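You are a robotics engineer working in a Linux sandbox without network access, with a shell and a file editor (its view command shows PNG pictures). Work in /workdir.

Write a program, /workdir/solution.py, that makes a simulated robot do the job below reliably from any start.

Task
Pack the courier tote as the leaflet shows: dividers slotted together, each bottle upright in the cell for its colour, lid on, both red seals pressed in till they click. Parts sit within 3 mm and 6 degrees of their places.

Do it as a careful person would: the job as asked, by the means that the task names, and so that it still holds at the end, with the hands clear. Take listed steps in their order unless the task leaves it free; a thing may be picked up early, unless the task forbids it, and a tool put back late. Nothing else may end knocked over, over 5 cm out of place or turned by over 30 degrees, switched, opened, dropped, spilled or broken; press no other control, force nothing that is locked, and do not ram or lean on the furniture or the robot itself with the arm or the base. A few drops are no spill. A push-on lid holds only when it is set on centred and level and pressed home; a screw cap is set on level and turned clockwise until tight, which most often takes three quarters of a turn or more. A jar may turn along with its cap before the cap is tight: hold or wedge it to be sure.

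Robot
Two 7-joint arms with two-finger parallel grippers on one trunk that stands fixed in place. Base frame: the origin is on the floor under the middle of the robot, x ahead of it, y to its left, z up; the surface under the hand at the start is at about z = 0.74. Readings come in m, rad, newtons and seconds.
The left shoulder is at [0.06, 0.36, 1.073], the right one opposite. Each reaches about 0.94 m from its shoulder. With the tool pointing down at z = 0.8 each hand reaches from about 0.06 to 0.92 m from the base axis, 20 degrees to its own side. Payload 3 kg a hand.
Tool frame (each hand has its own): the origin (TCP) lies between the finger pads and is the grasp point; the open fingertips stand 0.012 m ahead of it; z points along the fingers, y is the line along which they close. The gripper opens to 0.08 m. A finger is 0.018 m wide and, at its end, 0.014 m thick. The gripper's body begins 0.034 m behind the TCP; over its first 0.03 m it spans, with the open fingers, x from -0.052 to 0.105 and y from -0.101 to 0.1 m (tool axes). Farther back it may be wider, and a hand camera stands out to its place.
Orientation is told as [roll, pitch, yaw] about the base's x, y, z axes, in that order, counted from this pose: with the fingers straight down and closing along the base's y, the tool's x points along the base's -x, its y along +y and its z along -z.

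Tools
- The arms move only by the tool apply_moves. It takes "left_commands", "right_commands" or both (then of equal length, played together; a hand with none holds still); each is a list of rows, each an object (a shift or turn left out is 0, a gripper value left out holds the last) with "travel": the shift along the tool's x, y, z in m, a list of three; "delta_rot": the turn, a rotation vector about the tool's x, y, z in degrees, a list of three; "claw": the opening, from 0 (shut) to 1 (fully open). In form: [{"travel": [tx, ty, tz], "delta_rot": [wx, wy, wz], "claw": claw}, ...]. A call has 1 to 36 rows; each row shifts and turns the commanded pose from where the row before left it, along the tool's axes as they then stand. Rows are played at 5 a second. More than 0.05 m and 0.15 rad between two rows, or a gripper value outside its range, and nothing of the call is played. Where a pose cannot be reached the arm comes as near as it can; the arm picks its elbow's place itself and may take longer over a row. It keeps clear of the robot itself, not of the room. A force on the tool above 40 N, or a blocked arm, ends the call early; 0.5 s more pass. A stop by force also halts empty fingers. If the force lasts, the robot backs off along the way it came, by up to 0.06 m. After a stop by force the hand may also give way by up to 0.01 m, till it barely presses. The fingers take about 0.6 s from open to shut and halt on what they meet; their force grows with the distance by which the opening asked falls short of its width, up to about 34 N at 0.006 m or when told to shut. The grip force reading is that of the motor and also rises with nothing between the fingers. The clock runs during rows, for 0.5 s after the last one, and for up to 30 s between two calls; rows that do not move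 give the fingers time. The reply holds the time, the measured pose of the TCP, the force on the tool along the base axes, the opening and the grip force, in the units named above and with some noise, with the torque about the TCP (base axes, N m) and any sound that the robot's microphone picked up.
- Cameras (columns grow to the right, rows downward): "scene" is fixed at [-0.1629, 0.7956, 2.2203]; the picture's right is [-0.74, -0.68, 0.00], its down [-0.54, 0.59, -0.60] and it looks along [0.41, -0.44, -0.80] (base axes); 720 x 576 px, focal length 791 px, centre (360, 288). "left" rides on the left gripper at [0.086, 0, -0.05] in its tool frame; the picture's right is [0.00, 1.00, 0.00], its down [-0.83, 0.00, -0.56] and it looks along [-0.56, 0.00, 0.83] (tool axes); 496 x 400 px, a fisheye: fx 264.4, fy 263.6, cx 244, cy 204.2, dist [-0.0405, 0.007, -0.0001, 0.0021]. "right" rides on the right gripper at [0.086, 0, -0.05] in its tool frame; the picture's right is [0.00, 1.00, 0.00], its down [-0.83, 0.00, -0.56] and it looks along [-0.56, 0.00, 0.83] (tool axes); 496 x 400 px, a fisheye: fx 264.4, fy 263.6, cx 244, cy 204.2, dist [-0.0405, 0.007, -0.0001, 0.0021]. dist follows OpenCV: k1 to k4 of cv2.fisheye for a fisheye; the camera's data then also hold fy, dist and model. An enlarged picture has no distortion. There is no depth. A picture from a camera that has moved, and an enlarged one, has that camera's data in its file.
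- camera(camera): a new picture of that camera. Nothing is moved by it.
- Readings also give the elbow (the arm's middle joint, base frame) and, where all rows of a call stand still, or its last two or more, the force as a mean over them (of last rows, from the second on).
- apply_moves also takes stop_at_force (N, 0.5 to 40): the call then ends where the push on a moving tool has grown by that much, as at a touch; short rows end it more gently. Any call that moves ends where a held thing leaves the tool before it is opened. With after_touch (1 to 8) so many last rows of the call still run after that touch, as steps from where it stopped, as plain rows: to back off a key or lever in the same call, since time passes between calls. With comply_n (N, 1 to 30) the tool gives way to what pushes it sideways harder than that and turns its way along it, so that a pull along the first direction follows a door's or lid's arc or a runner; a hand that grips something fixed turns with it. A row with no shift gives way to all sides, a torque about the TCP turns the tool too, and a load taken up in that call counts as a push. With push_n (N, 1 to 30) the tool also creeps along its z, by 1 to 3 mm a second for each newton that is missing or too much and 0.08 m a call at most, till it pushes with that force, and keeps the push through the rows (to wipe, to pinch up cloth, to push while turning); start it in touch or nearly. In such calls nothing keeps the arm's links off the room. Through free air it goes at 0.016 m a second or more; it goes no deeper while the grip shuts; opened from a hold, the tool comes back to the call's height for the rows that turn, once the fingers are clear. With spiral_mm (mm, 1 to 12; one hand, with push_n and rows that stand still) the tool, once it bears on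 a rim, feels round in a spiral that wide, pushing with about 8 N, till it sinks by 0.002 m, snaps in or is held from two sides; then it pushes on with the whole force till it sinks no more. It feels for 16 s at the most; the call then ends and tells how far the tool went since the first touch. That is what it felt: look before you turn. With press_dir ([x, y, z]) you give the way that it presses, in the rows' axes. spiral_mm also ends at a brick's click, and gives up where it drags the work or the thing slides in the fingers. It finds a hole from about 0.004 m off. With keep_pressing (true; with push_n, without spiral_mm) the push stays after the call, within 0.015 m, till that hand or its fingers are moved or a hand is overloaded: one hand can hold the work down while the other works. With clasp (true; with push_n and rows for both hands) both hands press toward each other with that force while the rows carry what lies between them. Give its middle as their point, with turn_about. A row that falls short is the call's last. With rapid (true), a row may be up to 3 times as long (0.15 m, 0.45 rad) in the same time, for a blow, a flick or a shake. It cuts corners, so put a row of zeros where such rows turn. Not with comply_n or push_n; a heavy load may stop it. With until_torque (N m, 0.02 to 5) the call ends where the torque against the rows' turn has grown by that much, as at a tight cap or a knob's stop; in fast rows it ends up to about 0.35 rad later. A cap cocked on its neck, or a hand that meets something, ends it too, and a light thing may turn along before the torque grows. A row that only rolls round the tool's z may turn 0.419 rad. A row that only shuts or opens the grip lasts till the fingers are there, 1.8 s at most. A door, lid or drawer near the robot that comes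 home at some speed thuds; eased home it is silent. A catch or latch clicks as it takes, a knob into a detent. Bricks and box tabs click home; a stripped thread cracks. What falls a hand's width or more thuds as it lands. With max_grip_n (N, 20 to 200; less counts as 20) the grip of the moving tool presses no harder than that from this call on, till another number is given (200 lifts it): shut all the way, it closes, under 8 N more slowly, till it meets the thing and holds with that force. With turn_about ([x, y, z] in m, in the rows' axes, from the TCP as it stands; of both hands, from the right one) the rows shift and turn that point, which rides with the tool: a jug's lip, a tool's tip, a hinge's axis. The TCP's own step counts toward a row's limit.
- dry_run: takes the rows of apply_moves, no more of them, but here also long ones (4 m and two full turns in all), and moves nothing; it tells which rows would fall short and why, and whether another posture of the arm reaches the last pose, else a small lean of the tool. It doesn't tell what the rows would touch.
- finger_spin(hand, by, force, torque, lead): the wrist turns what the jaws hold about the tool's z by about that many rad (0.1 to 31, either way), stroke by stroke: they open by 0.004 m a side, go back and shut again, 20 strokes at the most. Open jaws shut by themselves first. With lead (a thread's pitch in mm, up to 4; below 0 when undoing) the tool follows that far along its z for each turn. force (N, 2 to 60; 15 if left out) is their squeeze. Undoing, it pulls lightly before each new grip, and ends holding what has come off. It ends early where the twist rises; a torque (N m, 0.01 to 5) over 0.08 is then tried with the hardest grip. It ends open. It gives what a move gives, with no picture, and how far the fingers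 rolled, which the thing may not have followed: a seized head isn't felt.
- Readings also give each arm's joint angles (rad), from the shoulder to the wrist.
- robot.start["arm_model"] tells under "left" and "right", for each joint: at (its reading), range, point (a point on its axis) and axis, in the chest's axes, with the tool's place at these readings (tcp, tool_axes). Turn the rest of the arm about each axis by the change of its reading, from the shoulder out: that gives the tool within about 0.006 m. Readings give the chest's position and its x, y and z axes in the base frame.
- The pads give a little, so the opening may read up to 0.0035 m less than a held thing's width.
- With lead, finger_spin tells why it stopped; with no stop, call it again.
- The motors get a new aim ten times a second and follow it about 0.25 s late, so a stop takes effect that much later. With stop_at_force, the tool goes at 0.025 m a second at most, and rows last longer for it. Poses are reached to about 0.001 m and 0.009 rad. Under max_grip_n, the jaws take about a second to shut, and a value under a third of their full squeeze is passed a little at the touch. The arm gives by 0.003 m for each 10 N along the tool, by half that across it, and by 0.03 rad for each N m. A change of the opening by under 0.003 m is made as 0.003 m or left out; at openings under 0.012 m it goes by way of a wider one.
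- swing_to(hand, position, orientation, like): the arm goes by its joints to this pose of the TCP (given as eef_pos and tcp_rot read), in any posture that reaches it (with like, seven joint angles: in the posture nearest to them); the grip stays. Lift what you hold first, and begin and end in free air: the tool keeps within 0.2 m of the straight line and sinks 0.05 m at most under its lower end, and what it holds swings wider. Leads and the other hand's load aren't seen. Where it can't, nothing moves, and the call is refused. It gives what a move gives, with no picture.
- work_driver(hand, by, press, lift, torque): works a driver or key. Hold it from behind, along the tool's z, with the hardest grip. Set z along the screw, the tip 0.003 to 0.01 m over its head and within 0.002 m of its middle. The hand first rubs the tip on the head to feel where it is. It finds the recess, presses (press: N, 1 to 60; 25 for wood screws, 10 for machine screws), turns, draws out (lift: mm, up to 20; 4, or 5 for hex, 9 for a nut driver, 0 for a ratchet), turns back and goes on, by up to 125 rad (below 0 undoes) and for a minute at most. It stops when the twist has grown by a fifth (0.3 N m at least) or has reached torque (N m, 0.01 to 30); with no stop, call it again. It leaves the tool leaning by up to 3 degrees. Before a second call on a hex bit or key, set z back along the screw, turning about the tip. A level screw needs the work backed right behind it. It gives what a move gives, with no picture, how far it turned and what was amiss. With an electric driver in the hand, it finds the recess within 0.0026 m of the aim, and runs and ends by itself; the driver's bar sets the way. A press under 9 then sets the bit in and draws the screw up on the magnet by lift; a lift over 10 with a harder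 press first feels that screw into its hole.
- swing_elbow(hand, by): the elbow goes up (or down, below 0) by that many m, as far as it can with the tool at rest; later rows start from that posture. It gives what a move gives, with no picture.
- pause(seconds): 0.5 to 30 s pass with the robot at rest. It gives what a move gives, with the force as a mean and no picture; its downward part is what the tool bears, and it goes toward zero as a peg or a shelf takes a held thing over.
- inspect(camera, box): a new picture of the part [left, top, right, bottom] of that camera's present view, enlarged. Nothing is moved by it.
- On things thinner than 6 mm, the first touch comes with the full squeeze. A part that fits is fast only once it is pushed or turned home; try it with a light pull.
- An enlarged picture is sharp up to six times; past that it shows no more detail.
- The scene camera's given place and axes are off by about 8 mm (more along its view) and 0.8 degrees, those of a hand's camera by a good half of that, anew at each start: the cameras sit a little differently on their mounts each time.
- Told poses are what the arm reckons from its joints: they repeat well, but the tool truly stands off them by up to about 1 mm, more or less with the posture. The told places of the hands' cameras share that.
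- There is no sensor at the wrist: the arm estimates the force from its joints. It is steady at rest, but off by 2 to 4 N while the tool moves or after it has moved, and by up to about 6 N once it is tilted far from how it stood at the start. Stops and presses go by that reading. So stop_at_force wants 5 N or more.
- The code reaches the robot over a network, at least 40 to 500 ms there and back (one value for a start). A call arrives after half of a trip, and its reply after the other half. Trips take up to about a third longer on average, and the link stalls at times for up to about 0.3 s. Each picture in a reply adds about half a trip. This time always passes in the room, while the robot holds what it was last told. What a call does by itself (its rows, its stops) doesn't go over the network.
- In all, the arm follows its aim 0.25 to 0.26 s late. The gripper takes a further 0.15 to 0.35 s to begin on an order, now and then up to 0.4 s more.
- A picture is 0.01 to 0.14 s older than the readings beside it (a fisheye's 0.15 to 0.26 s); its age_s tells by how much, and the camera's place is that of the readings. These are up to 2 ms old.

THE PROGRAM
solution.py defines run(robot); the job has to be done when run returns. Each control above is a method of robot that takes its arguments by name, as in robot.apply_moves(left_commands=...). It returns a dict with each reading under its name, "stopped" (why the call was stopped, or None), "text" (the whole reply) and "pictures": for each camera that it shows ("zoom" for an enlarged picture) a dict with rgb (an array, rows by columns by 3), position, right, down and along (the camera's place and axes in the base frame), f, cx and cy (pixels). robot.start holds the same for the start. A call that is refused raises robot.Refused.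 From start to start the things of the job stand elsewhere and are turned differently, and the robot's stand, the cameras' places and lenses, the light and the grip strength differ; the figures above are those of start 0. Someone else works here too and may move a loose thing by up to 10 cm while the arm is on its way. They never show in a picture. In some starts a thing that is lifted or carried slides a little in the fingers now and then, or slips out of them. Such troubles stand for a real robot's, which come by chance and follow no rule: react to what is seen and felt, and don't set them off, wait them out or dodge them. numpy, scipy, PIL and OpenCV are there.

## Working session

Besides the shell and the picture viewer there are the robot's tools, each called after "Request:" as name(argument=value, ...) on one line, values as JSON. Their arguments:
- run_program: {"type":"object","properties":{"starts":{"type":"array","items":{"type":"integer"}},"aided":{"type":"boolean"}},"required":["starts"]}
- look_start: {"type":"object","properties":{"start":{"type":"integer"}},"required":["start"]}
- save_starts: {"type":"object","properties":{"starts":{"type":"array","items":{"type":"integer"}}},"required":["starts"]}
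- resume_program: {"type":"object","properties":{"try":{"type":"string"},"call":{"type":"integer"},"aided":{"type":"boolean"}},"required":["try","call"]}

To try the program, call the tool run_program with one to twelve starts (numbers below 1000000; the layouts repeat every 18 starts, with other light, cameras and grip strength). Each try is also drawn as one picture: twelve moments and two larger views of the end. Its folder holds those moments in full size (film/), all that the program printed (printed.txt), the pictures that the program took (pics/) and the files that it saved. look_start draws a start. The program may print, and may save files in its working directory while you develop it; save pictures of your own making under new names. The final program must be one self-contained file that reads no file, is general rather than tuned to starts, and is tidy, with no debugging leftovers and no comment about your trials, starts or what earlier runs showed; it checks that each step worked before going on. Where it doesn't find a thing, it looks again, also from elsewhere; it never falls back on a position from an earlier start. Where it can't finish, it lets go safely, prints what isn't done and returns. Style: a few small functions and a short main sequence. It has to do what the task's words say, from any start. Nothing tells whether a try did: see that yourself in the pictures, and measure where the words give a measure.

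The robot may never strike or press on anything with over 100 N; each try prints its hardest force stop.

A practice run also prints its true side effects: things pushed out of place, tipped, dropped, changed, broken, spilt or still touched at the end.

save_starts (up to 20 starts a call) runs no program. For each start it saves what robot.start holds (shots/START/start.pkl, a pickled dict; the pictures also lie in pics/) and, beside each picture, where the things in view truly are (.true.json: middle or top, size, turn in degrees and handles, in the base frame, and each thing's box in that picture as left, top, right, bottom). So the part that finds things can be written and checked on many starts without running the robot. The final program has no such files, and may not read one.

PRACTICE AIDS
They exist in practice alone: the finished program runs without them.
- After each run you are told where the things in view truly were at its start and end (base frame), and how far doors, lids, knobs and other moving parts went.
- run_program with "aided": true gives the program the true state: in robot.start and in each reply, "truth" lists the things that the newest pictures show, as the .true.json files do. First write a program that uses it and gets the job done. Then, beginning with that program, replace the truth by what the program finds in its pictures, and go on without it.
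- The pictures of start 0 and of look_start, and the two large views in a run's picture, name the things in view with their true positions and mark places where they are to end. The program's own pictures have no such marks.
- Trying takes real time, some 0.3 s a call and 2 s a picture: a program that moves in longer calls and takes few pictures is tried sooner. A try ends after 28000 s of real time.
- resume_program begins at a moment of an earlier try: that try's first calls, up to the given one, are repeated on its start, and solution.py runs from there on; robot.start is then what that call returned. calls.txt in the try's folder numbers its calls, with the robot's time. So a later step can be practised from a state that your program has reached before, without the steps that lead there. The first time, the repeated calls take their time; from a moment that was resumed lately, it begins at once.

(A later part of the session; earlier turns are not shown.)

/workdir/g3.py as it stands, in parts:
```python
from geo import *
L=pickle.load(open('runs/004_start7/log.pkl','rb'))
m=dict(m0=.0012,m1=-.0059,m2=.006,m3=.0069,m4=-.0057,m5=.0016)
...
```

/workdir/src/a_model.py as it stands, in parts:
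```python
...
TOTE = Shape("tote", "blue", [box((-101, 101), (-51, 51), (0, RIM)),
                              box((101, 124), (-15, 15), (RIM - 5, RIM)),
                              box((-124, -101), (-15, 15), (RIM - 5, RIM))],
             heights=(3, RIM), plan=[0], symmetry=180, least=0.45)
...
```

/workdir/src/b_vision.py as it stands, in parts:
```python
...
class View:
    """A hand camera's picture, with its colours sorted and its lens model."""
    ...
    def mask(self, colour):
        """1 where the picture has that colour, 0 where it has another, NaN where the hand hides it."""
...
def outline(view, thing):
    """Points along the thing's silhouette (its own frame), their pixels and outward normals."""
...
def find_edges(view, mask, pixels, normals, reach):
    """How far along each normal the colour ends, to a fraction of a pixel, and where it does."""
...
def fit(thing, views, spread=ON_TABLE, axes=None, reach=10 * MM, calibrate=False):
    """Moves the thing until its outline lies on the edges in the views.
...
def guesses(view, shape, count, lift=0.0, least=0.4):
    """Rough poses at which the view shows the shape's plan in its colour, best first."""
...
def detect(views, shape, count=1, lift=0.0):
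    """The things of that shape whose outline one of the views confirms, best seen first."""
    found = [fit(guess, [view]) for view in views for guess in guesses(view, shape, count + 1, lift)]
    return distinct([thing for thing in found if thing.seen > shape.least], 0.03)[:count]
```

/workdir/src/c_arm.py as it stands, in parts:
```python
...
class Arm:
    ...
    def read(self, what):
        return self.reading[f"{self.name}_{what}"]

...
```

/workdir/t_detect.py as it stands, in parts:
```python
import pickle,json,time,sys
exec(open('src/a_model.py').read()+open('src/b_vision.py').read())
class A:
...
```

Request:
run_program(starts=[2,5,13,16])

```text
start 2: the program ran to its end; ended at 62 s after 33 calls; force stops 0; side effects: none; picture: runs/006_start2/film.png
truly, at the start (base frame, m): courier tote middle [0.686, 0.077, 0.789], turned 89.0 degrees; long divider middle [0.749, 0.402, 0.775], turned -105.0 degrees; short divider middle [0.622, 0.437, 0.775], turned -105.0 degrees; short divider middle [0.665, 0.426, 0.775], turned -105.0 degrees; short divider middle [0.707, 0.414, 0.775], turned -105.0 degrees; green bottle middle [0.521, 0.029, 0.783], turned -79.0 degrees; green bottle middle [0.649, -0.159, 0.783], turned -69.0 degrees; orange bottle middle [0.548, 0.113, 0.783], turned -112.0 degrees; orange bottle middle [0.662, 0.258, 0.783], turned -56.0 degrees; purple bottle middle [0.83, -0.122, 0.783], turned 3.0 degrees; purple bottle middle [0.813, -0.207, 0.783], turned 17.0 degrees; pink bottle middle [0.471, -0.111, 0.783], turned -18.0 degrees; pink bottle middle [0.562, -0.041, 0.783], turned -151.0 degrees; tote lid middle [0.853, 0.102, 0.753], turned -74.0 degrees; red seal middle [0.87, 0.481, 0.748],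 turned 29.0 degrees; red seal middle [0.886, 0.323, 0.748], turned 88.0 degrees
truly, at the end (base frame, m): courier tote middle [0.686, 0.077, 0.789], turned 89.0 degrees; long divider middle [0.749, 0.402, 0.775], turned -105.0 degrees; short divider middle [0.622, 0.437, 0.775], turned -105.0 degrees; short divider middle [0.665, 0.426, 0.775], turned -105.0 degrees; short divider middle [0.707, 0.414, 0.775], turned -105.0 degrees; green bottle middle [0.521, 0.029, 0.783], turned -79.0 degrees; green bottle middle [0.649, -0.159, 0.783], turned -69.0 degrees; orange bottle middle [0.548, 0.113, 0.783], turned -112.0 degrees; orange bottle middle [0.662, 0.258, 0.783], turned -56.0 degrees; purple bottle middle [0.83, -0.122, 0.783], turned 3.0 degrees; purple bottle middle [0.813, -0.207, 0.783], turned 17.0 degrees; pink bottle middle [0.471, -0.111, 0.783], turned -18.0 degrees; pink bottle middle [0.562, -0.041, 0.783], turned -151.0 degrees; tote lid middle [0.853, 0.102, 0.753], turned -74.0 degrees; red seal middle [0.87, 0.481, 0.748], turned 29.0 degrees; red seal middle [0.886, 0.323, 0.748], turned 88.0 degrees
left [ -0.    3.7   2.6  -0.4 -12.2  15. ] [686.2  78.  740. ] 88.38 0.77
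no view -100
right [ 1.   0.8  7.1  2.8  5.5 -0.4] [685.6  76.7 740. ] 88.73 0.72

start 5: the program crashed; ended at 25 s after 14 calls; force stops 0; side effects: none; picture: runs/006_start5/film.png
truly, at the start (base frame, m): courier tote middle [0.575, 0.178, 0.789], turned -12.0 degrees; long divider middle [0.805, 0.413, 0.775], turned -90.0 degrees; short divider middle [0.673, 0.414, 0.775], turned -90.0 degrees; short divider middle [0.717, 0.414, 0.775], turned -90.0 degrees; short divider middle [0.761, 0.414, 0.775], turned -90.0 degrees; green bottle middle [0.661, -0.094, 0.783], turned 116.0 degrees; green bottle middle [0.433, -0.201, 0.783], turned -169.0 degrees; orange bottle middle [0.608, -0.023, 0.783], turned 132.0 degrees; orange bottle middle [0.641, -0.187, 0.783], turned -169.0 degrees; purple bottle middle [0.835, -0.223, 0.783], turned 123.0 degrees; purple bottle middle [0.582, -0.234, 0.783], turned 93.0 degrees; pink bottle middle [0.454, -0.017, 0.783], turned -151.0 degrees; pink bottle middle [0.756, -0.14, 0.783], turned -62.0 degrees; tote lid middle [0.783, 0.078, 0.753], turned -93.0 degrees; red seal middle [0.516, 0.331, 0.748], turned 24.0 degrees; red seal middle [0.517, 0.474, 0.748], turned 65.0 degrees
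truly, at the end (base frame, m): courier tote middle [0.575, 0.178, 0.789], turned -12.0 degrees; long divider middle [0.805, 0.413, 0.775], turned -90.0 degrees; short divider middle [0.673, 0.414, 0.775], turned -90.0 degrees; short divider middle [0.717, 0.414, 0.775], turned -90.0 degrees; short divider middle [0.761, 0.414, 0.775], turned -90.0 degrees; green bottle middle [0.661, -0.094, 0.783], turned 116.0 degrees; green bottle middle [0.433, -0.201, 0.783], turned -169.0 degrees; orange bottle middle [0.608, -0.023, 0.783], turned 132.0 degrees; orange bottle middle [0.641, -0.187, 0.783], turned -169.0 degrees; purple bottle middle [0.835, -0.223, 0.783], turned 123.0 degrees; purple bottle middle [0.582, -0.234, 0.783], turned 93.0 degrees; pink bottle middle [0.454, -0.017, 0.783], turned -151.0 degrees; pink bottle middle [0.756, -0.14, 0.783], turned -62.0 degrees; tote lid middle [0.783, 0.078, 0.753], turned -93.0 degrees; red seal middle [0.516, 0.331, 0.748], turned 24.0 degrees; red seal middle [0.517, 0.474, 0.748], turned 65.0 degrees
Traceback (most recent call last):
  File "solution.py", line 533, in run
    _run(robot)
    ~~~~^^^^^^^
  File "solution.py", line 511, in run
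    tote=detect(views,TOTE)[0]
         ~~~~~~~~~~~~~~~~~~^^^
IndexError: list index out of range

start 13: the program ran to its end; ended at 52 s after 33 calls; force stops 0; side effects: none; picture: runs/006_start13/film.png
truly, at the start (base frame, m): courier tote middle [0.67, 0.102, 0.789], turned -89.0 degrees; long divider middle [0.639, 0.356, 0.775], turned -96.0 degrees; short divider middle [0.508, 0.369, 0.775], turned -96.0 degrees; short divider middle [0.552, 0.365, 0.775], turned -96.0 degrees; short divider middle [0.596, 0.361, 0.775], turned -96.0 degrees; green bottle middle [0.422, -0.025, 0.783], turned 127.0 degrees; green bottle middle [0.458, -0.286, 0.783], turned 123.0 degrees; orange bottle middle [0.531, 0.045, 0.783], turned -12.0 degrees; orange bottle middle [0.58, -0.297, 0.783], turned -170.0 degrees; purple bottle middle [0.821, -0.15, 0.783], turned -56.0 degrees; purple bottle middle [0.677, -0.248, 0.783], turned -121.0 degrees; pink bottle middle [0.675, -0.145, 0.783], turned 99.0 degrees; pink bottle middle [0.493, -0.09, 0.783], turned -14.0 degrees; tote lid middle [0.806, 0.126, 0.753], turned -83.0 degrees; red seal middle [0.578, 0.18, 0.748], turned -152.0 degrees; red seal middle [0.587, 0.511, 0.748], turned -158.0 degrees
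truly, at the end (base frame, m): courier tote middle [0.67, 0.102, 0.789], turned -89.0 degrees; long divider middle [0.639, 0.356, 0.775], turned -96.0 degrees; short divider middle [0.508, 0.369, 0.775], turned -96.0 degrees; short divider middle [0.552, 0.365, 0.775], turned -96.0 degrees; short divider middle [0.596, 0.361, 0.775], turned -96.0 degrees; green bottle middle [0.422, -0.025, 0.783], turned 127.0 degrees; green bottle middle [0.458, -0.286, 0.783], turned 123.0 degrees; orange bottle middle [0.531, 0.045, 0.783], turned -12.0 degrees; orange bottle middle [0.58, -0.297, 0.783], turned -170.0 degrees; purple bottle middle [0.821, -0.15, 0.783], turned -56.0 degrees; purple bottle middle [0.677, -0.248, 0.783], turned -121.0 degrees; pink bottle middle [0.675, -0.145, 0.783], turned 99.0 degrees; pink bottle middle [0.493, -0.09, 0.783], turned -14.0 degrees; tote lid middle [0.806, 0.126, 0.753], turned -83.0 degrees; red seal middle [0.578, 0.18, 0.748], turned -152.0 degrees; red seal middle [0.587, 0.511, 0.748], turned -158.0 degrees
left [ 1.3 -1.2  9.  -2.7  6.  -9. ] [669.9 102.2 740. ] 91.17 0.77
no view -100
right [ 4.6  2.2  1.1 -1.6 -9.9  8.2] [669.2 102.1 740. ] 90.33 0.69

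start 16: the program ran to its end; ended at 55 s after 33 calls; force stops 0; side effects: none; picture: runs/006_start16/film.png
truly, at the start (base frame, m): courier tote middle [0.611, 0.152, 0.789], turned -97.0 degrees; long divider middle [0.713, 0.424, 0.775], turned -79.0 degrees; short divider middle [0.584, 0.398, 0.775], turned -79.0 degrees; short divider middle [0.627, 0.407, 0.775], turned -79.0 degrees; short divider middle [0.67, 0.415, 0.775], turned -79.0 degrees; green bottle middle [0.659, -0.066, 0.783], turned 100.0 degrees; green bottle middle [0.649, -0.141, 0.783], turned -47.0 degrees; orange bottle middle [0.794, -0.141, 0.783], turned 96.0 degrees; orange bottle middle [0.432, 0.172, 0.783], turned -93.0 degrees; purple bottle middle [0.491, 0.139, 0.783], turned 170.0 degrees; purple bottle middle [0.522, -0.116, 0.783], turned -53.0 degrees; pink bottle middle [0.485, 0.047, 0.783], turned -124.0 degrees; pink bottle middle [0.542, -0.2, 0.783], turned -162.0 degrees; tote lid middle [0.755, 0.12, 0.753], turned -90.0 degrees; red seal middle [0.755, 0.381, 0.748], turned -5.0 degrees; red seal middle [0.828, 0.159, 0.748], turned 97.0 degrees
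truly, at the end (base frame, m): courier tote middle [0.611, 0.152, 0.789], turned -97.0 degrees; long divider middle [0.713, 0.424, 0.775], turned -79.0 degrees; short divider middle [0.584, 0.398, 0.775], turned -79.0 degrees; short divider middle [0.627, 0.407, 0.775], turned -79.0 degrees; short divider middle [0.67, 0.415, 0.775], turned -79.0 degrees; green bottle middle [0.659, -0.066, 0.783], turned 100.0 degrees; green bottle middle [0.649, -0.141, 0.783], turned -47.0 degrees; orange bottle middle [0.794, -0.141, 0.783], turned 96.0 degrees; orange bottle middle [0.432, 0.172, 0.783], turned -93.0 degrees; purple bottle middle [0.491, 0.139, 0.783], turned 170.0 degrees; purple bottle middle [0.522, -0.116, 0.783], turned -53.0 degrees; pink bottle middle [0.485, 0.047, 0.783], turned -124.0 degrees; pink bottle middle [0.542, -0.2, 0.783], turned -162.0 degrees; tote lid middle [0.755, 0.12, 0.753], turned -90.0 degrees; red seal middle [0.755, 0.381, 0.748], turned -5.0 degrees; red seal middle [0.828, 0.159, 0.748], turned 97.0 degrees
left [ 4.9 -2.1 -2.2 -5.5  1.  -3.9] [611.3 152.  740. ] 83.01 0.69
no view -100
right [  3.7   2.5 -10.7  12.2  -7.9  -7.5] [610.2 151.6 740. ] 83.24 0.63
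```

```bash
cd /workdir/runs; for d in $(ls -d 0*|tail -4); do echo $d; cat $d/printed.txt; done
```

```text
006_start13
left [ 1.3 -1.2  9.  -2.7  6.  -9. ] [669.9 102.2 740. ] 91.17 0.77
no view -100
right [ 4.6  2.2  1.1 -1.6 -9.9  8.2] [669.2 102.1 740. ] 90.33 0.69
006_start16
left [ 4.9 -2.1 -2.2 -5.5  1.  -3.9] [611.3 152.  740. ] 83.01 0.69
no view -100
right [  3.7   2.5 -10.7  12.2  -7.9  -7.5] [610.2 151.6 740. ] 83.24 0.63
006_start2
left [ -0.    3.7   2.6  -0.4 -12.2  15. ] [686.2  78.  740. ] 88.38 0.77
no view -100
right [ 1.   0.8  7.1  2.8  5.5 -0.4] [685.6  76.7 740. ] 88.73 0.72
006_start5
Traceback (most recent call last):
  File "solution.py", line 533, in run
    _run(robot)
    ~~~~^^^^^^^
  File "solution.py", line 511, in run
    tote=detect(views,TOTE)[0]
         ~~~~~~~~~~~~~~~~~~^^^
IndexError: list index out of range
```

```bash
cd /workdir; cat > off.py <<'E'
import pickle,glob,json,time,sys,os
exec(''.join(open('/workdir/src/'+f).read() for f in ('a_model.py','b_vision.py')))
class FA:
    def __init__(s,n): s.name=n; s.wood=None; s.mount=np.zeros(6)
    def tool(s): return s.t
    def opening(s): return s.o
def rawlog(d): return pickle.load(open(glob.glob('/workdir/runs/'+d+'/log.pkl')[0],'rb'))
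def mkview(e,a=None,n=0):
    if a is None: a=FA(e['hand']); a.mount=e['mount']; a.wood=e['wood']
    a.t,a.o=e['tool'],e['opening']
    v=View(dict(e['pic'],rgb=cv2.imdecode(e['pic']['rgb'],1)),a); v.tag=e['tag']; v.n=n; return v
def load(d,upto=None):
    arms={h:FA(h) for h in('left','right')}
    return [mkview(e,arms[e['hand']],n) for n,e in enumerate(rawlog(d)[:upto])],arms
PAL=np.uint8([[120,90,50],[200,200,200],[0,0,255],[255,0,0],[0,255,0],[255,160,0],[140,0,200],[255,140,200]])
def draw(v,things=(),kinds=False,label=''):
    im=(PAL[v.kind] if kinds else np.uint8(255*(v.lens['rgb']/255)**0.8))[...,::-1].copy(); im[~v.clear]//=2
    for t in things:
        pts,px,n=outline(v,t); sh,f=find_edges(v,v.mask(t.shape.colour),px,n,4)
        for p,nn,s,ff in zip(px,n,sh,f):
            if np.abs(p).max()>2000: continue
            cv2.circle(im,tuple(np.int32(p*16)),12,(0,255,255) if ff else (0,0,255),-1,cv2.LINE_AA,4)
            if ff: cv2.line(im,tuple(np.int32(p*16)),tuple(np.int32((p+nn*s*10)*16)),(0,255,0),1,cv2.LINE_AA,4)
    cv2.putText(im,'%s %s %s'%(v.n,v.arm.name[0],label),(3,14),0,0.5,(255,255,255))
    return cv2.copyMakeBorder(im,0,496-im.shape[0],0,0,0)
def sheet(ims,f='/workdir/v/a.png',cols=4,sc=1):
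    ims=list(ims)
    while len(ims)%cols: ims.append(ims[0]*0)
    cv2.imwrite(f,cv2.resize(np.vstack([np.hstack(ims[k:k+cols]) for k in range(0,len(ims),cols)]),None,fx=sc,fy=sc,interpolation=cv2.INTER_AREA))
def truth(s):
    T={}
    for c in ['scene','left','right']:
        for t in json.load(open(f'/workdir/shots/{s%18}/pics/000_{c}.true.json'))['things']: T[(t['name'],tuple(t['centre']))]=t
    return list(T.values())
E
cat > t1.py <<'E'
from off import *
vs,arms=load('006_start5'); ims=[]
for v in vs[2:6]:
    g=list(guesses(v,TOTE,1)); print([(t.at,t.yaw,t.seen) for t in g]); g=[fit(t,[v]) for t in g]; print([t.seen for t in g]); ims.append(draw(v,g,v.n%2))
vs,arms=load('006_start16'); t=detect(vs[:6],TOTE)[0]
c=[v for v in vs if v.tag=='cal' and v.arm.name=='right']; fit(t,c,calibrate=True); ims+=[draw(v,[t]) for v in c]
sheet(ims)
E
python3 t1.py
```

```text
[(array([0.584, 0.176, 0.74 ]), np.float64(168.0), np.float32(0.481967))]
[np.float64(0.36363636363636365)]
[(array([0.576, 0.172, 0.74 ]), np.float64(164.0), np.float32(0.7662758))]
[np.float64(0.4431818181818182)]
[(array([0.636, 0.164, 0.74 ]), np.float64(168.0), np.float32(0.521225))]
[np.float64(0.19387755102040816)]
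[(array([0.588, 0.18 , 0.74 ]), np.float64(176.0), np.float32(0.66044754))]
[np.float64(0.10891089108910891)]
```

View /workdir/v/a.png

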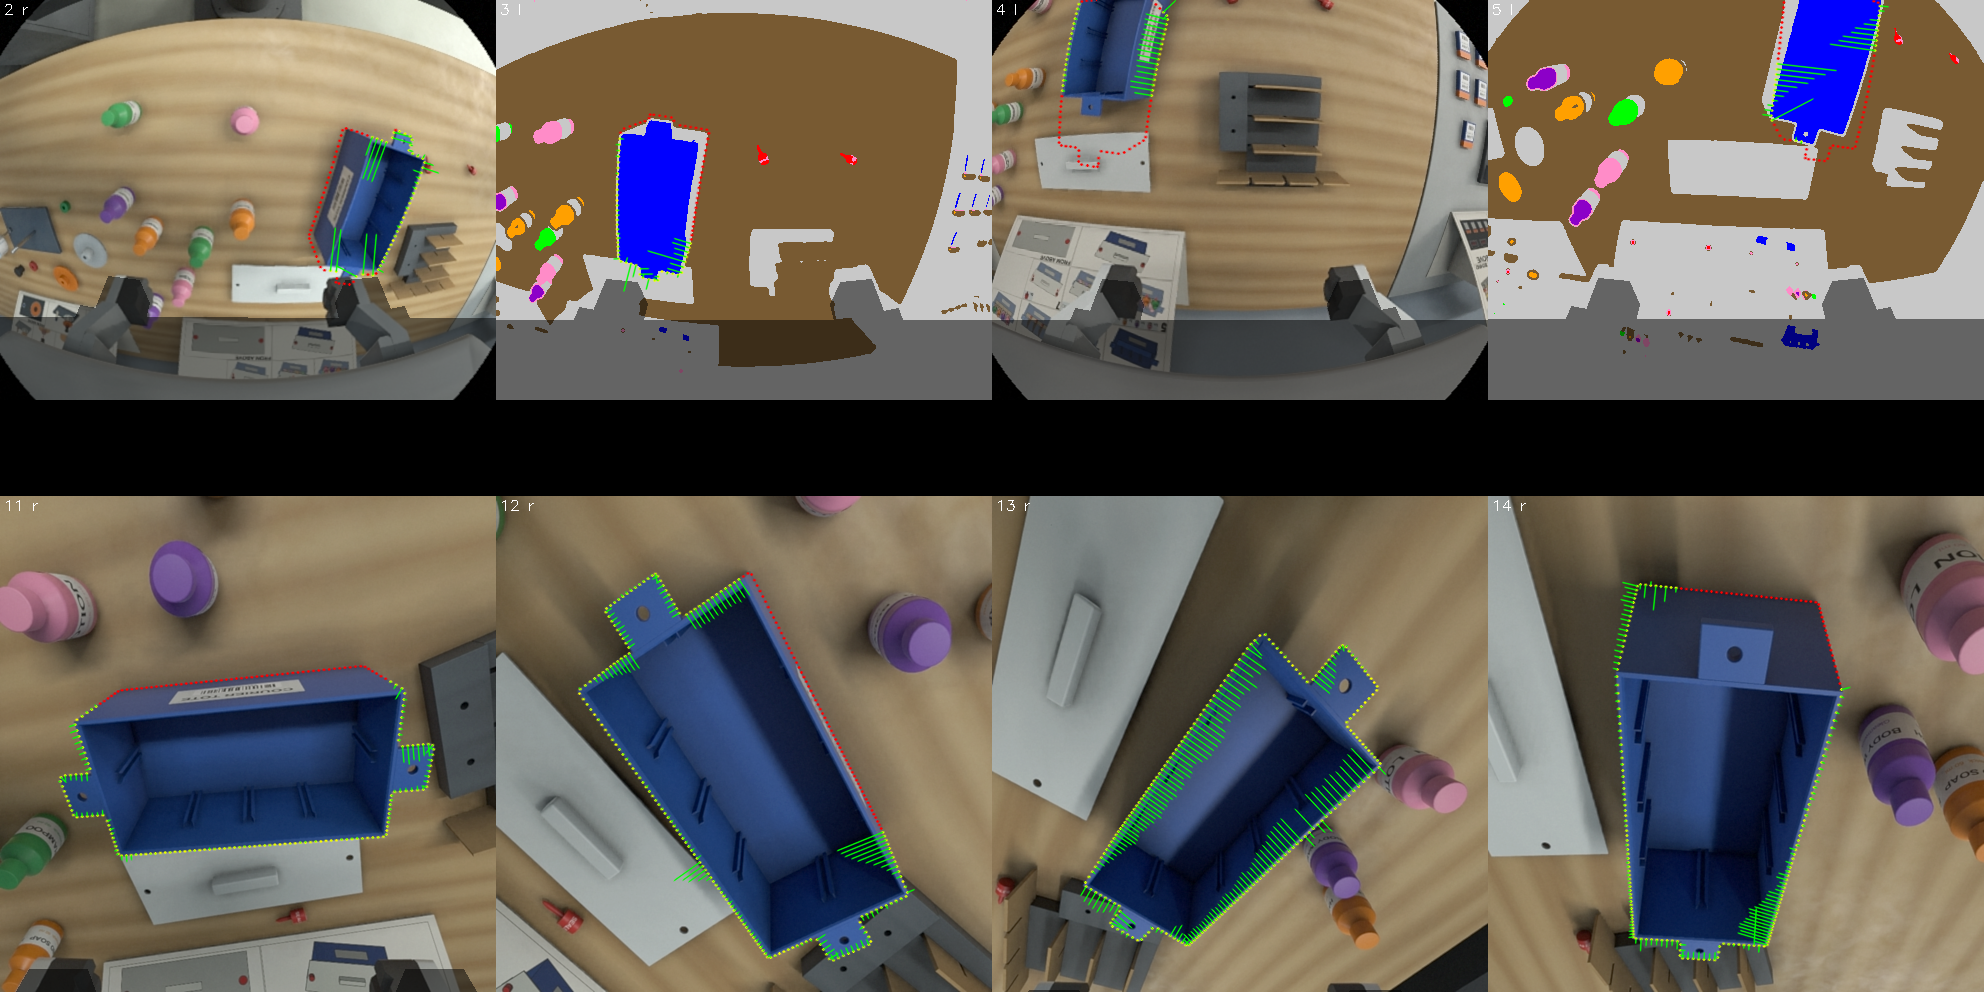

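```bash
cd /workdir; ls; ls src runs; cat src/a_model.py src/b_vision.py
```

```text
g1.py
g2.py
g3.py
geo.py
hg.py
lib0.py
mont.py
off.py
pics
runs
sheet.py
shots
solution.py
src
start0
t1.py
t_detect.py
v
runs:
002_start1
003_start7
004_start7
005_start7
006_start13
006_start16
006_start2
006_start5

src:
a_model.py
b_vision.py
c_arm.py
dev.py
p_survey.py
"""Packs the courier tote: dividers, bottles, lid and seals, guided by the hand cameras."""
from dataclasses import dataclass, field
from itertools import product

import cv2
import numpy as np
from scipy.ndimage import correlate1d, map_coordinates
from scipy.optimize import least_squares
from scipy.spatial.transform import Rotation

# ------------------------------------------------------------------ geometry

MM = 0.001
TABLE = 0.74
CRUISE = TABLE + 0.21
WORK_AREA = ((0.22, 1.04), (-0.66, 0.70))
DOWN = np.diag([-1.0, 1.0, -1.0, 1.0])


def frame(at=(0, 0, 0), yaw=0.0, pitch=0.0, roll=0.0):
    pose = np.eye(4)
    pose[:3, :3] = Rotation.from_euler("xyz", [roll, pitch, yaw], degrees=True).as_matrix()
    pose[:3, 3] = at
    return pose


def nudge(six):
    pose = np.eye(4)
    pose[:3, :3] = Rotation.from_rotvec(six[3:]).as_matrix()
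    pose[:3, 3] = six[:3]
    return pose


def apply(pose, points):
    return np.asarray(points, float) @ pose[:3, :3].T + pose[:3, 3]


def heading(vector):
    return np.degrees(np.arctan2(vector[1], vector[0]))


def wrap(angle):
    return (angle + 180) % 360 - 180


def mm(*values):
    return np.array(values, float) * MM


def box(x, y, z):
    """Corners of a box, from its (low, high) limits in mm."""
    return np.array(list(product(x, y, z)), float) * MM


def turned(*rings, sides=32):
    """Vertices of a solid of revolution about z, from (radius, height) pairs in mm."""
    angle = np.linspace(0, 2 * np.pi, sides, endpoint=False)
    return np.vstack([np.c_[r * np.cos(angle), r * np.sin(angle), np.full(sides, z)]
                      for r, z in rings]) * MM


# ------------------------------------------------------------------ the parts

@dataclass(eq=False)
class Shape:
    """A part as convex pieces, with what is needed to find it from above."""
    name: str
    colour: str
    pieces: list
    heights: tuple = ()         # mm over the table at which its plan shows its colour
    plan: list = None           # the pieces that make up this plan, if not all
    symmetry: int = 360         # degrees after which it looks the same; 0 if round
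    grid: float = 4 * MM
    least: float = 0.5          # share of the outline that has to be seen
    rest: np.ndarray = field(default_factory=frame)


@dataclass(eq=False)
class Thing:
    shape: Shape
    pose: np.ndarray
    seen: float = 0.0

    @property
    def at(self):
        return self.pose[:3, 3]

    @property
    def yaw(self):
        return heading((self.pose @ np.linalg.inv(self.shape.rest))[:3, 0])

    def corners(self):
        return apply(self.pose, np.vstack(self.shape.pieces))


RIM, FLOOR, PITCH, HOLE_X = 98, 3, 50, 113
TOTE = Shape("tote", "blue", [box((-101, 101), (-51, 51), (0, RIM)),
                              box((101, 124), (-15, 15), (RIM - 5, RIM)),
                              box((-124, -101), (-15, 15), (RIM - 5, RIM))],
             heights=(3, RIM), plan=[0], symmetry=180, least=0.45)
LID_LIP, LID_TOP, HANDLE_TOP = 6, 9, 27
LID = Shape("lid", "light", [box((-124, 124), (-51, 51), (LID_LIP + 1, LID_TOP)),
                             box((-35, 35), (-7, 7), (LID_TOP, HANDLE_TOP))],
            heights=(LID_TOP,), symmetry=180, least=0.45)
RACK = Shape("rack", "dark", [box((-88.5, 88.5), (-55, 55), (0, 20)),
                              box((-88.5, 29.5), (-95.5, -55), (0, 26))], heights=(12,), least=0.35)
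RACK_SLOTS, RACK_FLOOR, DIVIDER_HEIGHT = (66, 22, -22, -66), 5, 60
LONG_DIVIDER = Shape("long divider", "card", [box((-97, 97), (-1.5, 1.5), (0, DIVIDER_HEIGHT))])
SHORT_DIVIDER = Shape("short divider", "card", [box((-47, 47), (-1.5, 1.5), (0, DIVIDER_HEIGHT))])
BOTTLE_HEIGHT = 87
BOTTLE_PIECES = [turned((19, 1), (19, 56), (9, 68)), turned((11, 69), (11, BOTTLE_HEIGHT))]
BACK_ROW = ("pink", "purple", "orange", "green")    # from the left; the front row is its reverse
BOTTLES = {colour: Shape(colour + " bottle", colour, BOTTLE_PIECES, heights=(50, 68, 86), plan=[1],
                         symmetry=0, grid=2 * MM) for colour in BACK_ROW}
SEAL_TIP = 28
SEAL = Shape("seal", "red", [turned((8, -8), (8, 8)), turned((2.5, -8), (2.5, -23), (0.9, -SEAL_TIP))],
             heights=(8,), grid=1.5 * MM, least=0.6, rest=frame(mm(0, 0, 8), pitch=-90))
LEAFLET_EDGE = Shape("leaflet", "light", [box((0, 12), (-185, 185), (0, 1))], heights=(0,))

# ------------------------------------------------------------------ pictures

# log(R/G) and log(B/G) of each colour, counted from those of the table's wood
TINTS = {"wood": (0, 0), "grey": (-0.23, 0.35), "blue": (-0.68, 0.95), "red": (0.85, 0.15),
         "green": (-0.9, -0.22), "orange": (0.38, -0.58), "purple": (0.23, 1.08), "pink": (0.3, 0.53)}


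def hand_pieces(opening):
    """The hand as boxes in the tool frame: fingers first, then body, camera and wrist."""
    gap = opening / MM / 2
    fingers = [box(x, (side * (gap + a), side * (gap + b)), z) for side in (1, -1)
               for x, (a, b), z in [((-8, 8), (0, 14.5), (-6, 11.5)), ((-10, 10), (8, 20), (-14, -6)),
                                    ((-10.5, 10.5), (11, 26), (-36, -14))]]
    return fingers + [box((-23, 23), (-103, 103), (-70, -34)), box((-30, 30), (-105, 105), (-125, -70)),
                      box((-53, -23), (-50, 50), (-85, -44)), box((-45, 45), (-45, 90), (-250, -110)),
                      box((30, 112), (-15, 15), (-100, -47))]


class View:
    """A hand camera's picture, with its colours sorted and its lens model."""

    def __init__(self, picture, arm):
        self.lens, self.arm = picture, arm
        self.told = np.eye(4)
        axes = np.array([picture["right"], picture["down"], picture["along"]]).T
        self.told[:3, :3], self.told[:3, 3] = Rotation.from_matrix(axes).as_matrix(), picture["position"]
        self.tool = arm.tool()
        rgb = picture["rgb"].astype(np.float32)
        self.linear = (rgb / 255) ** 2.2
        soft = cv2.GaussianBlur(rgb, (0, 0), 0.8) + 4
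        self.tint = np.log(soft[..., [0, 2]] / soft[..., 1:2])
        self.level = soft.max(2)
        self.clear = self._unhidden(arm.opening())
        if arm.wood is None:
            arm.wood = np.median(self.tint[self._woodlike()], axis=0)
        gaps = [((self.tint - arm.wood - t) ** 2).sum(2) for t in np.float32(list(TINTS.values()))]
        self.kind = np.argmin(gaps, axis=0)

    def _woodlike(self):
        red, blue = self.tint[..., 0], self.tint[..., 1]
        return (red > 0) & (red < 0.45) & (blue < -0.13) & (blue > -0.75) & (self.level > 40)

    def _unhidden(self, opening):
        hidden = np.zeros(self.level.shape, np.uint8)
        for piece in hand_pieces(opening)[:7]:
            outline = cv2.convexHull(np.int32(np.clip(self.project(apply(self.tool, piece)), -9000, 9000)))
            cv2.fillConvexPoly(hidden, outline, 1)
        return hidden == 0

    def local(self, points, mount=None):
        camera = self.told @ nudge(self.arm.mount if mount is None else mount)
        return (points - camera[:3, 3]) @ camera[:3, :3]

    def project(self, points, mount=None):
        local, lens = self.local(points, mount), self.lens
        if "dist" in lens:
            radius = np.hypot(local[..., 0], local[..., 1]) + 1e-9
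            angle = np.arctan2(radius, local[..., 2])
            scale = angle * np.polyval([*lens["dist"][::-1], 1], np.minimum(angle, 1.4) ** 2) / radius
        else:
            scale = 1 / np.maximum(local[..., 2], 1e-3)
        focal = [lens["f"], lens.get("fy", lens["f"])]
        return local[..., :2] * scale[..., None] * focal + [lens["cx"] - 0.5, lens["cy"] - 0.5]

    def mask(self, colour):
        """1 where the picture has that colour, 0 where it has another, NaN where the hand hides it."""
        kind = list(TINTS).index({"light": "grey", "dark": "grey", "card": "wood"}.get(colour, colour))
        found = self.kind == kind
        if colour in ("light", "dark"):
            wood = self.level[self.kind == 0]
            usual = np.median(wood) if wood.size > 2000 else 120
            found &= self.level > 0.5 * usual if colour == "light" else self.level < 0.8 * usual
        return np.where(self.clear, found, np.nan).astype(np.float32)

    def sample(self, image, points):
        u, v = np.moveaxis(np.float32(self.project(points)), -1, 0)
        return cv2.remap(image, u, v, cv2.INTER_LINEAR, borderValue=np.nan)


# ------------------------------------------------------------------ fitting outlines

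def outline(view, thing):
    """Points along the thing's silhouette (its own frame), their pixels and outward normals."""
    flats = [view.local(apply(thing.pose, piece)) for piece in thing.shape.pieces]
    flats = [np.float32(1000 * p[:, :2] / np.maximum(p[:, 2:], 5 * MM)) for p in flats]
    hulls = [cv2.convexHull(flat, returnPoints=False)[:, 0] for flat in flats]
    points, tangents = [], []
    for k, (piece, hull) in enumerate(zip(thing.shape.pieces, hulls)):
        others = [flats[j][hulls[j]] for j in range(len(hulls)) if j != k]
        ends = view.project(apply(thing.pose, piece))
        for a, b in zip(hull, np.roll(hull, -1)):
            count = int(np.clip(np.linalg.norm(ends[a] - ends[b]) / 5, 1, 80))
            along = piece[a] + np.outer((np.arange(count) + 0.5) / count, piece[b] - piece[a])
            for point, (x, y, z) in zip(along, view.local(apply(thing.pose, along))):
                if z > 5 * MM and all(cv2.pointPolygonTest(other, (1000 * x / z, 1000 * y / z), True)
                                      < -2000 / view.lens["f"] for other in others):
                    points.append(point)
                    tangents.append(piece[b] - piece[a])
    points, tangents = np.reshape(points, (-1, 3)), np.reshape(tangents, (-1, 3))
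    pixels = view.project(apply(thing.pose, points))
    step = view.project(apply(thing.pose, points + 1e-3 * tangents)) - pixels
    step /= np.linalg.norm(step, axis=1, keepdims=True) + 1e-12
    return points, pixels, np.c_[step[:, 1], -step[:, 0]]


def profiles(image, pixels, normals, offsets, **how):
    at = pixels[:, None] + offsets[..., None] * normals[:, None]
    return map_coordinates(image, [at[..., 1], at[..., 0]], order=1, **how)


def find_edges(view, mask, pixels, normals, reach):
    """How far along each normal the colour ends, to a fraction of a pixel, and where it does."""
    offsets = np.arange(-reach - 3, reach + 3.1, 0.5)
    inside = profiles(mask, pixels, normals, offsets[None], cval=np.nan)
    drop = np.nan_to_num(correlate1d(inside, np.r_[np.ones(4), 0, 0, 0, -np.ones(4)] / 4))[:, 6:-6]
    offsets = offsets[6:-6]
    best = (correlate1d(drop, [0.25, 0.5, 0.25]) - 0.25 * np.abs(offsets) / reach).argmax(1)
    shift, window = offsets[best], np.arange(-3, 3.1, 0.25)
    for _ in range(2):
        colour = np.stack([profiles(view.linear[..., c], pixels, normals, shift[:, None] + window,
                                    mode="nearest") for c in range(3)], axis=-1)
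        outer = colour[:, -3:].mean(1, keepdims=True)
        contrast = colour[:, :3].mean(1, keepdims=True) - outer
        share = ((colour - outer) * contrast).sum(2) / ((contrast ** 2).sum(2) + 1e-12)
        shift = shift + np.clip(4.25 * (np.clip(share[:, 4:-4], -0.2, 1.2).mean(1) - 0.5), -1.5, 1.5)
    return shift, drop[np.arange(len(best)), best] > 0.65


def match_edges(view, thing, reach):
    """Pairs the outline with the picture's edges, up to reach (m) away."""
    points, pixels, normals = outline(view, thing)
    scale = view.lens["f"] / max(np.linalg.norm(view.local(thing.corners().mean(0))), 0.05)
    shift, found = find_edges(view, view.mask(thing.shape.colour), pixels, normals,
                              np.clip(round(reach * scale), 2, 60))
    close = found & (np.abs(shift) < max(1.2, 0.5 * MM * scale))
    targets = pixels + shift[:, None] * normals
    return (view, points[found], targets[found], normals[found]), close.sum() / max(len(points), 1)


ON_TABLE = (30 * MM, 30 * MM, 0, 0, 0, 0.3)
MOUNT_ERROR = np.array([5 * MM] * 3 + [0.008] * 3)


def fit(thing, views, spread=ON_TABLE, axes=None, reach=10 * MM, calibrate=False):
    """Moves the thing until its outline lies on the edges in the views.

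    spread tells how far it may shift along and turn about the axes (the base's if none are given).
    With calibrate, the place of the views' camera on its hand is found as well.
    """
    about = frame(thing.at)
    about[:3, :3] = np.eye(3) if axes is None else axes[:3, :3]
    start, arm = np.linalg.inv(about) @ thing.pose, views[0].arm
    spread = np.r_[spread, MOUNT_ERROR * calibrate]
    if thing.shape.symmetry == 0 and axes is None:
        spread[5] = 0
    free = spread > 0
    value = np.r_[np.zeros(6), arm.mount][free] / spread[free]

    def unpack(value):
        full = np.zeros(12)
        full[free] = value * spread[free]
        return about @ nudge(full[:6]) @ start, full[6:] if calibrate else None

    def misses(value, matches):
        pose, mount = unpack(value)
        return np.concatenate([((view.project(apply(pose, points), mount) - targets) * normals).sum(1)
                               for view, points, targets, normals in matches] + [0.5 * value])

    for share, softness in ((1, 4.0), (0.6, 2.0), (0.3, 1.0), (0.12, 0.5)):
        matches = [match_edges(view, thing, reach * share)[0] for view in views]
        value = least_squares(misses, value, args=(matches,), loss="cauchy", f_scale=softness,
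                              max_nfev=30).x
        thing.pose, mount = unpack(value)
        if calibrate:
            arm.mount = mount
    thing.seen = np.mean([match_edges(view, thing, 1.5 * MM)[1] for view in views])
    return thing


# ------------------------------------------------------------------ finding things

def template(shape, yaw):
    """Weights that reward the shape's colour inside its plan and punish it just outside."""
    pose = frame(yaw=yaw) @ shape.rest
    plan = [apply(pose, shape.pieces[k])[:, :2] / shape.grid for k in shape.plan or range(len(shape.pieces))]
    half = int(np.abs(np.vstack(plan)).max()) + 6
    inside = np.zeros((2 * half + 1,) * 2, np.uint8)
    for points in plan:
        cv2.fillConvexPoly(inside, cv2.convexHull(np.int32((points + half) * 16)), 1, shift=4)
    ring = cv2.dilate(inside, np.ones((9, 9))) - cv2.dilate(inside, np.ones((3, 3)))
    return np.float32(inside / inside.sum() - ring / ring.sum())


def guesses(view, shape, count, lift=0.0, least=0.4):
    """Rough poses at which the view shows the shape's plan in its colour, best first."""
    x, y = np.meshgrid(*[np.arange(low, high, shape.grid) for low, high in WORK_AREA])
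    mask = view.mask(shape.colour)
    layers = [view.sample(mask, np.dstack([x, y, np.full(x.shape, TABLE + lift + h * MM)]))
              for h in shape.heights]
    plan = np.nan_to_num(np.min(layers, axis=0))
    yaws = np.arange(0, shape.symmetry or 1, 4 if shape.grid > 3 * MM else 15)
    scores = np.array([cv2.filter2D(plan, -1, template(shape, yaw), borderType=cv2.BORDER_CONSTANT)
                       for yaw in yaws])
    best, apart = scores.max(0), np.ptp(np.vstack(shape.pieces), axis=0)[:2].max() * 0.6
    for _ in range(count):
        cell = np.unravel_index(best.argmax(), best.shape)
        if best[cell] < least:
            return
        at = (x[cell], y[cell], TABLE + lift)
        yield Thing(shape, frame(at, yaws[scores[:, cell[0], cell[1]].argmax()]) @ shape.rest, best[cell])
        best[np.hypot(x - at[0], y - at[1]) < max(apart, 0.02)] = 0


def distinct(things, apart):
    kept = []
    for thing in sorted(things, key=lambda t: -t.seen):
        if all(np.linalg.norm(thing.at - other.at) > apart for other in kept):
            kept.append(thing)
    return kept


def detect(views, shape, count=1, lift=0.0):
    """The things of that shape whose outline one of the views confirms, best seen first."""
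    found = [fit(guess, [view]) for view in views for guess in guesses(view, shape, count + 1, lift)]
    return distinct([thing for thing in found if thing.seen > shape.least], 0.03)[:count]
```

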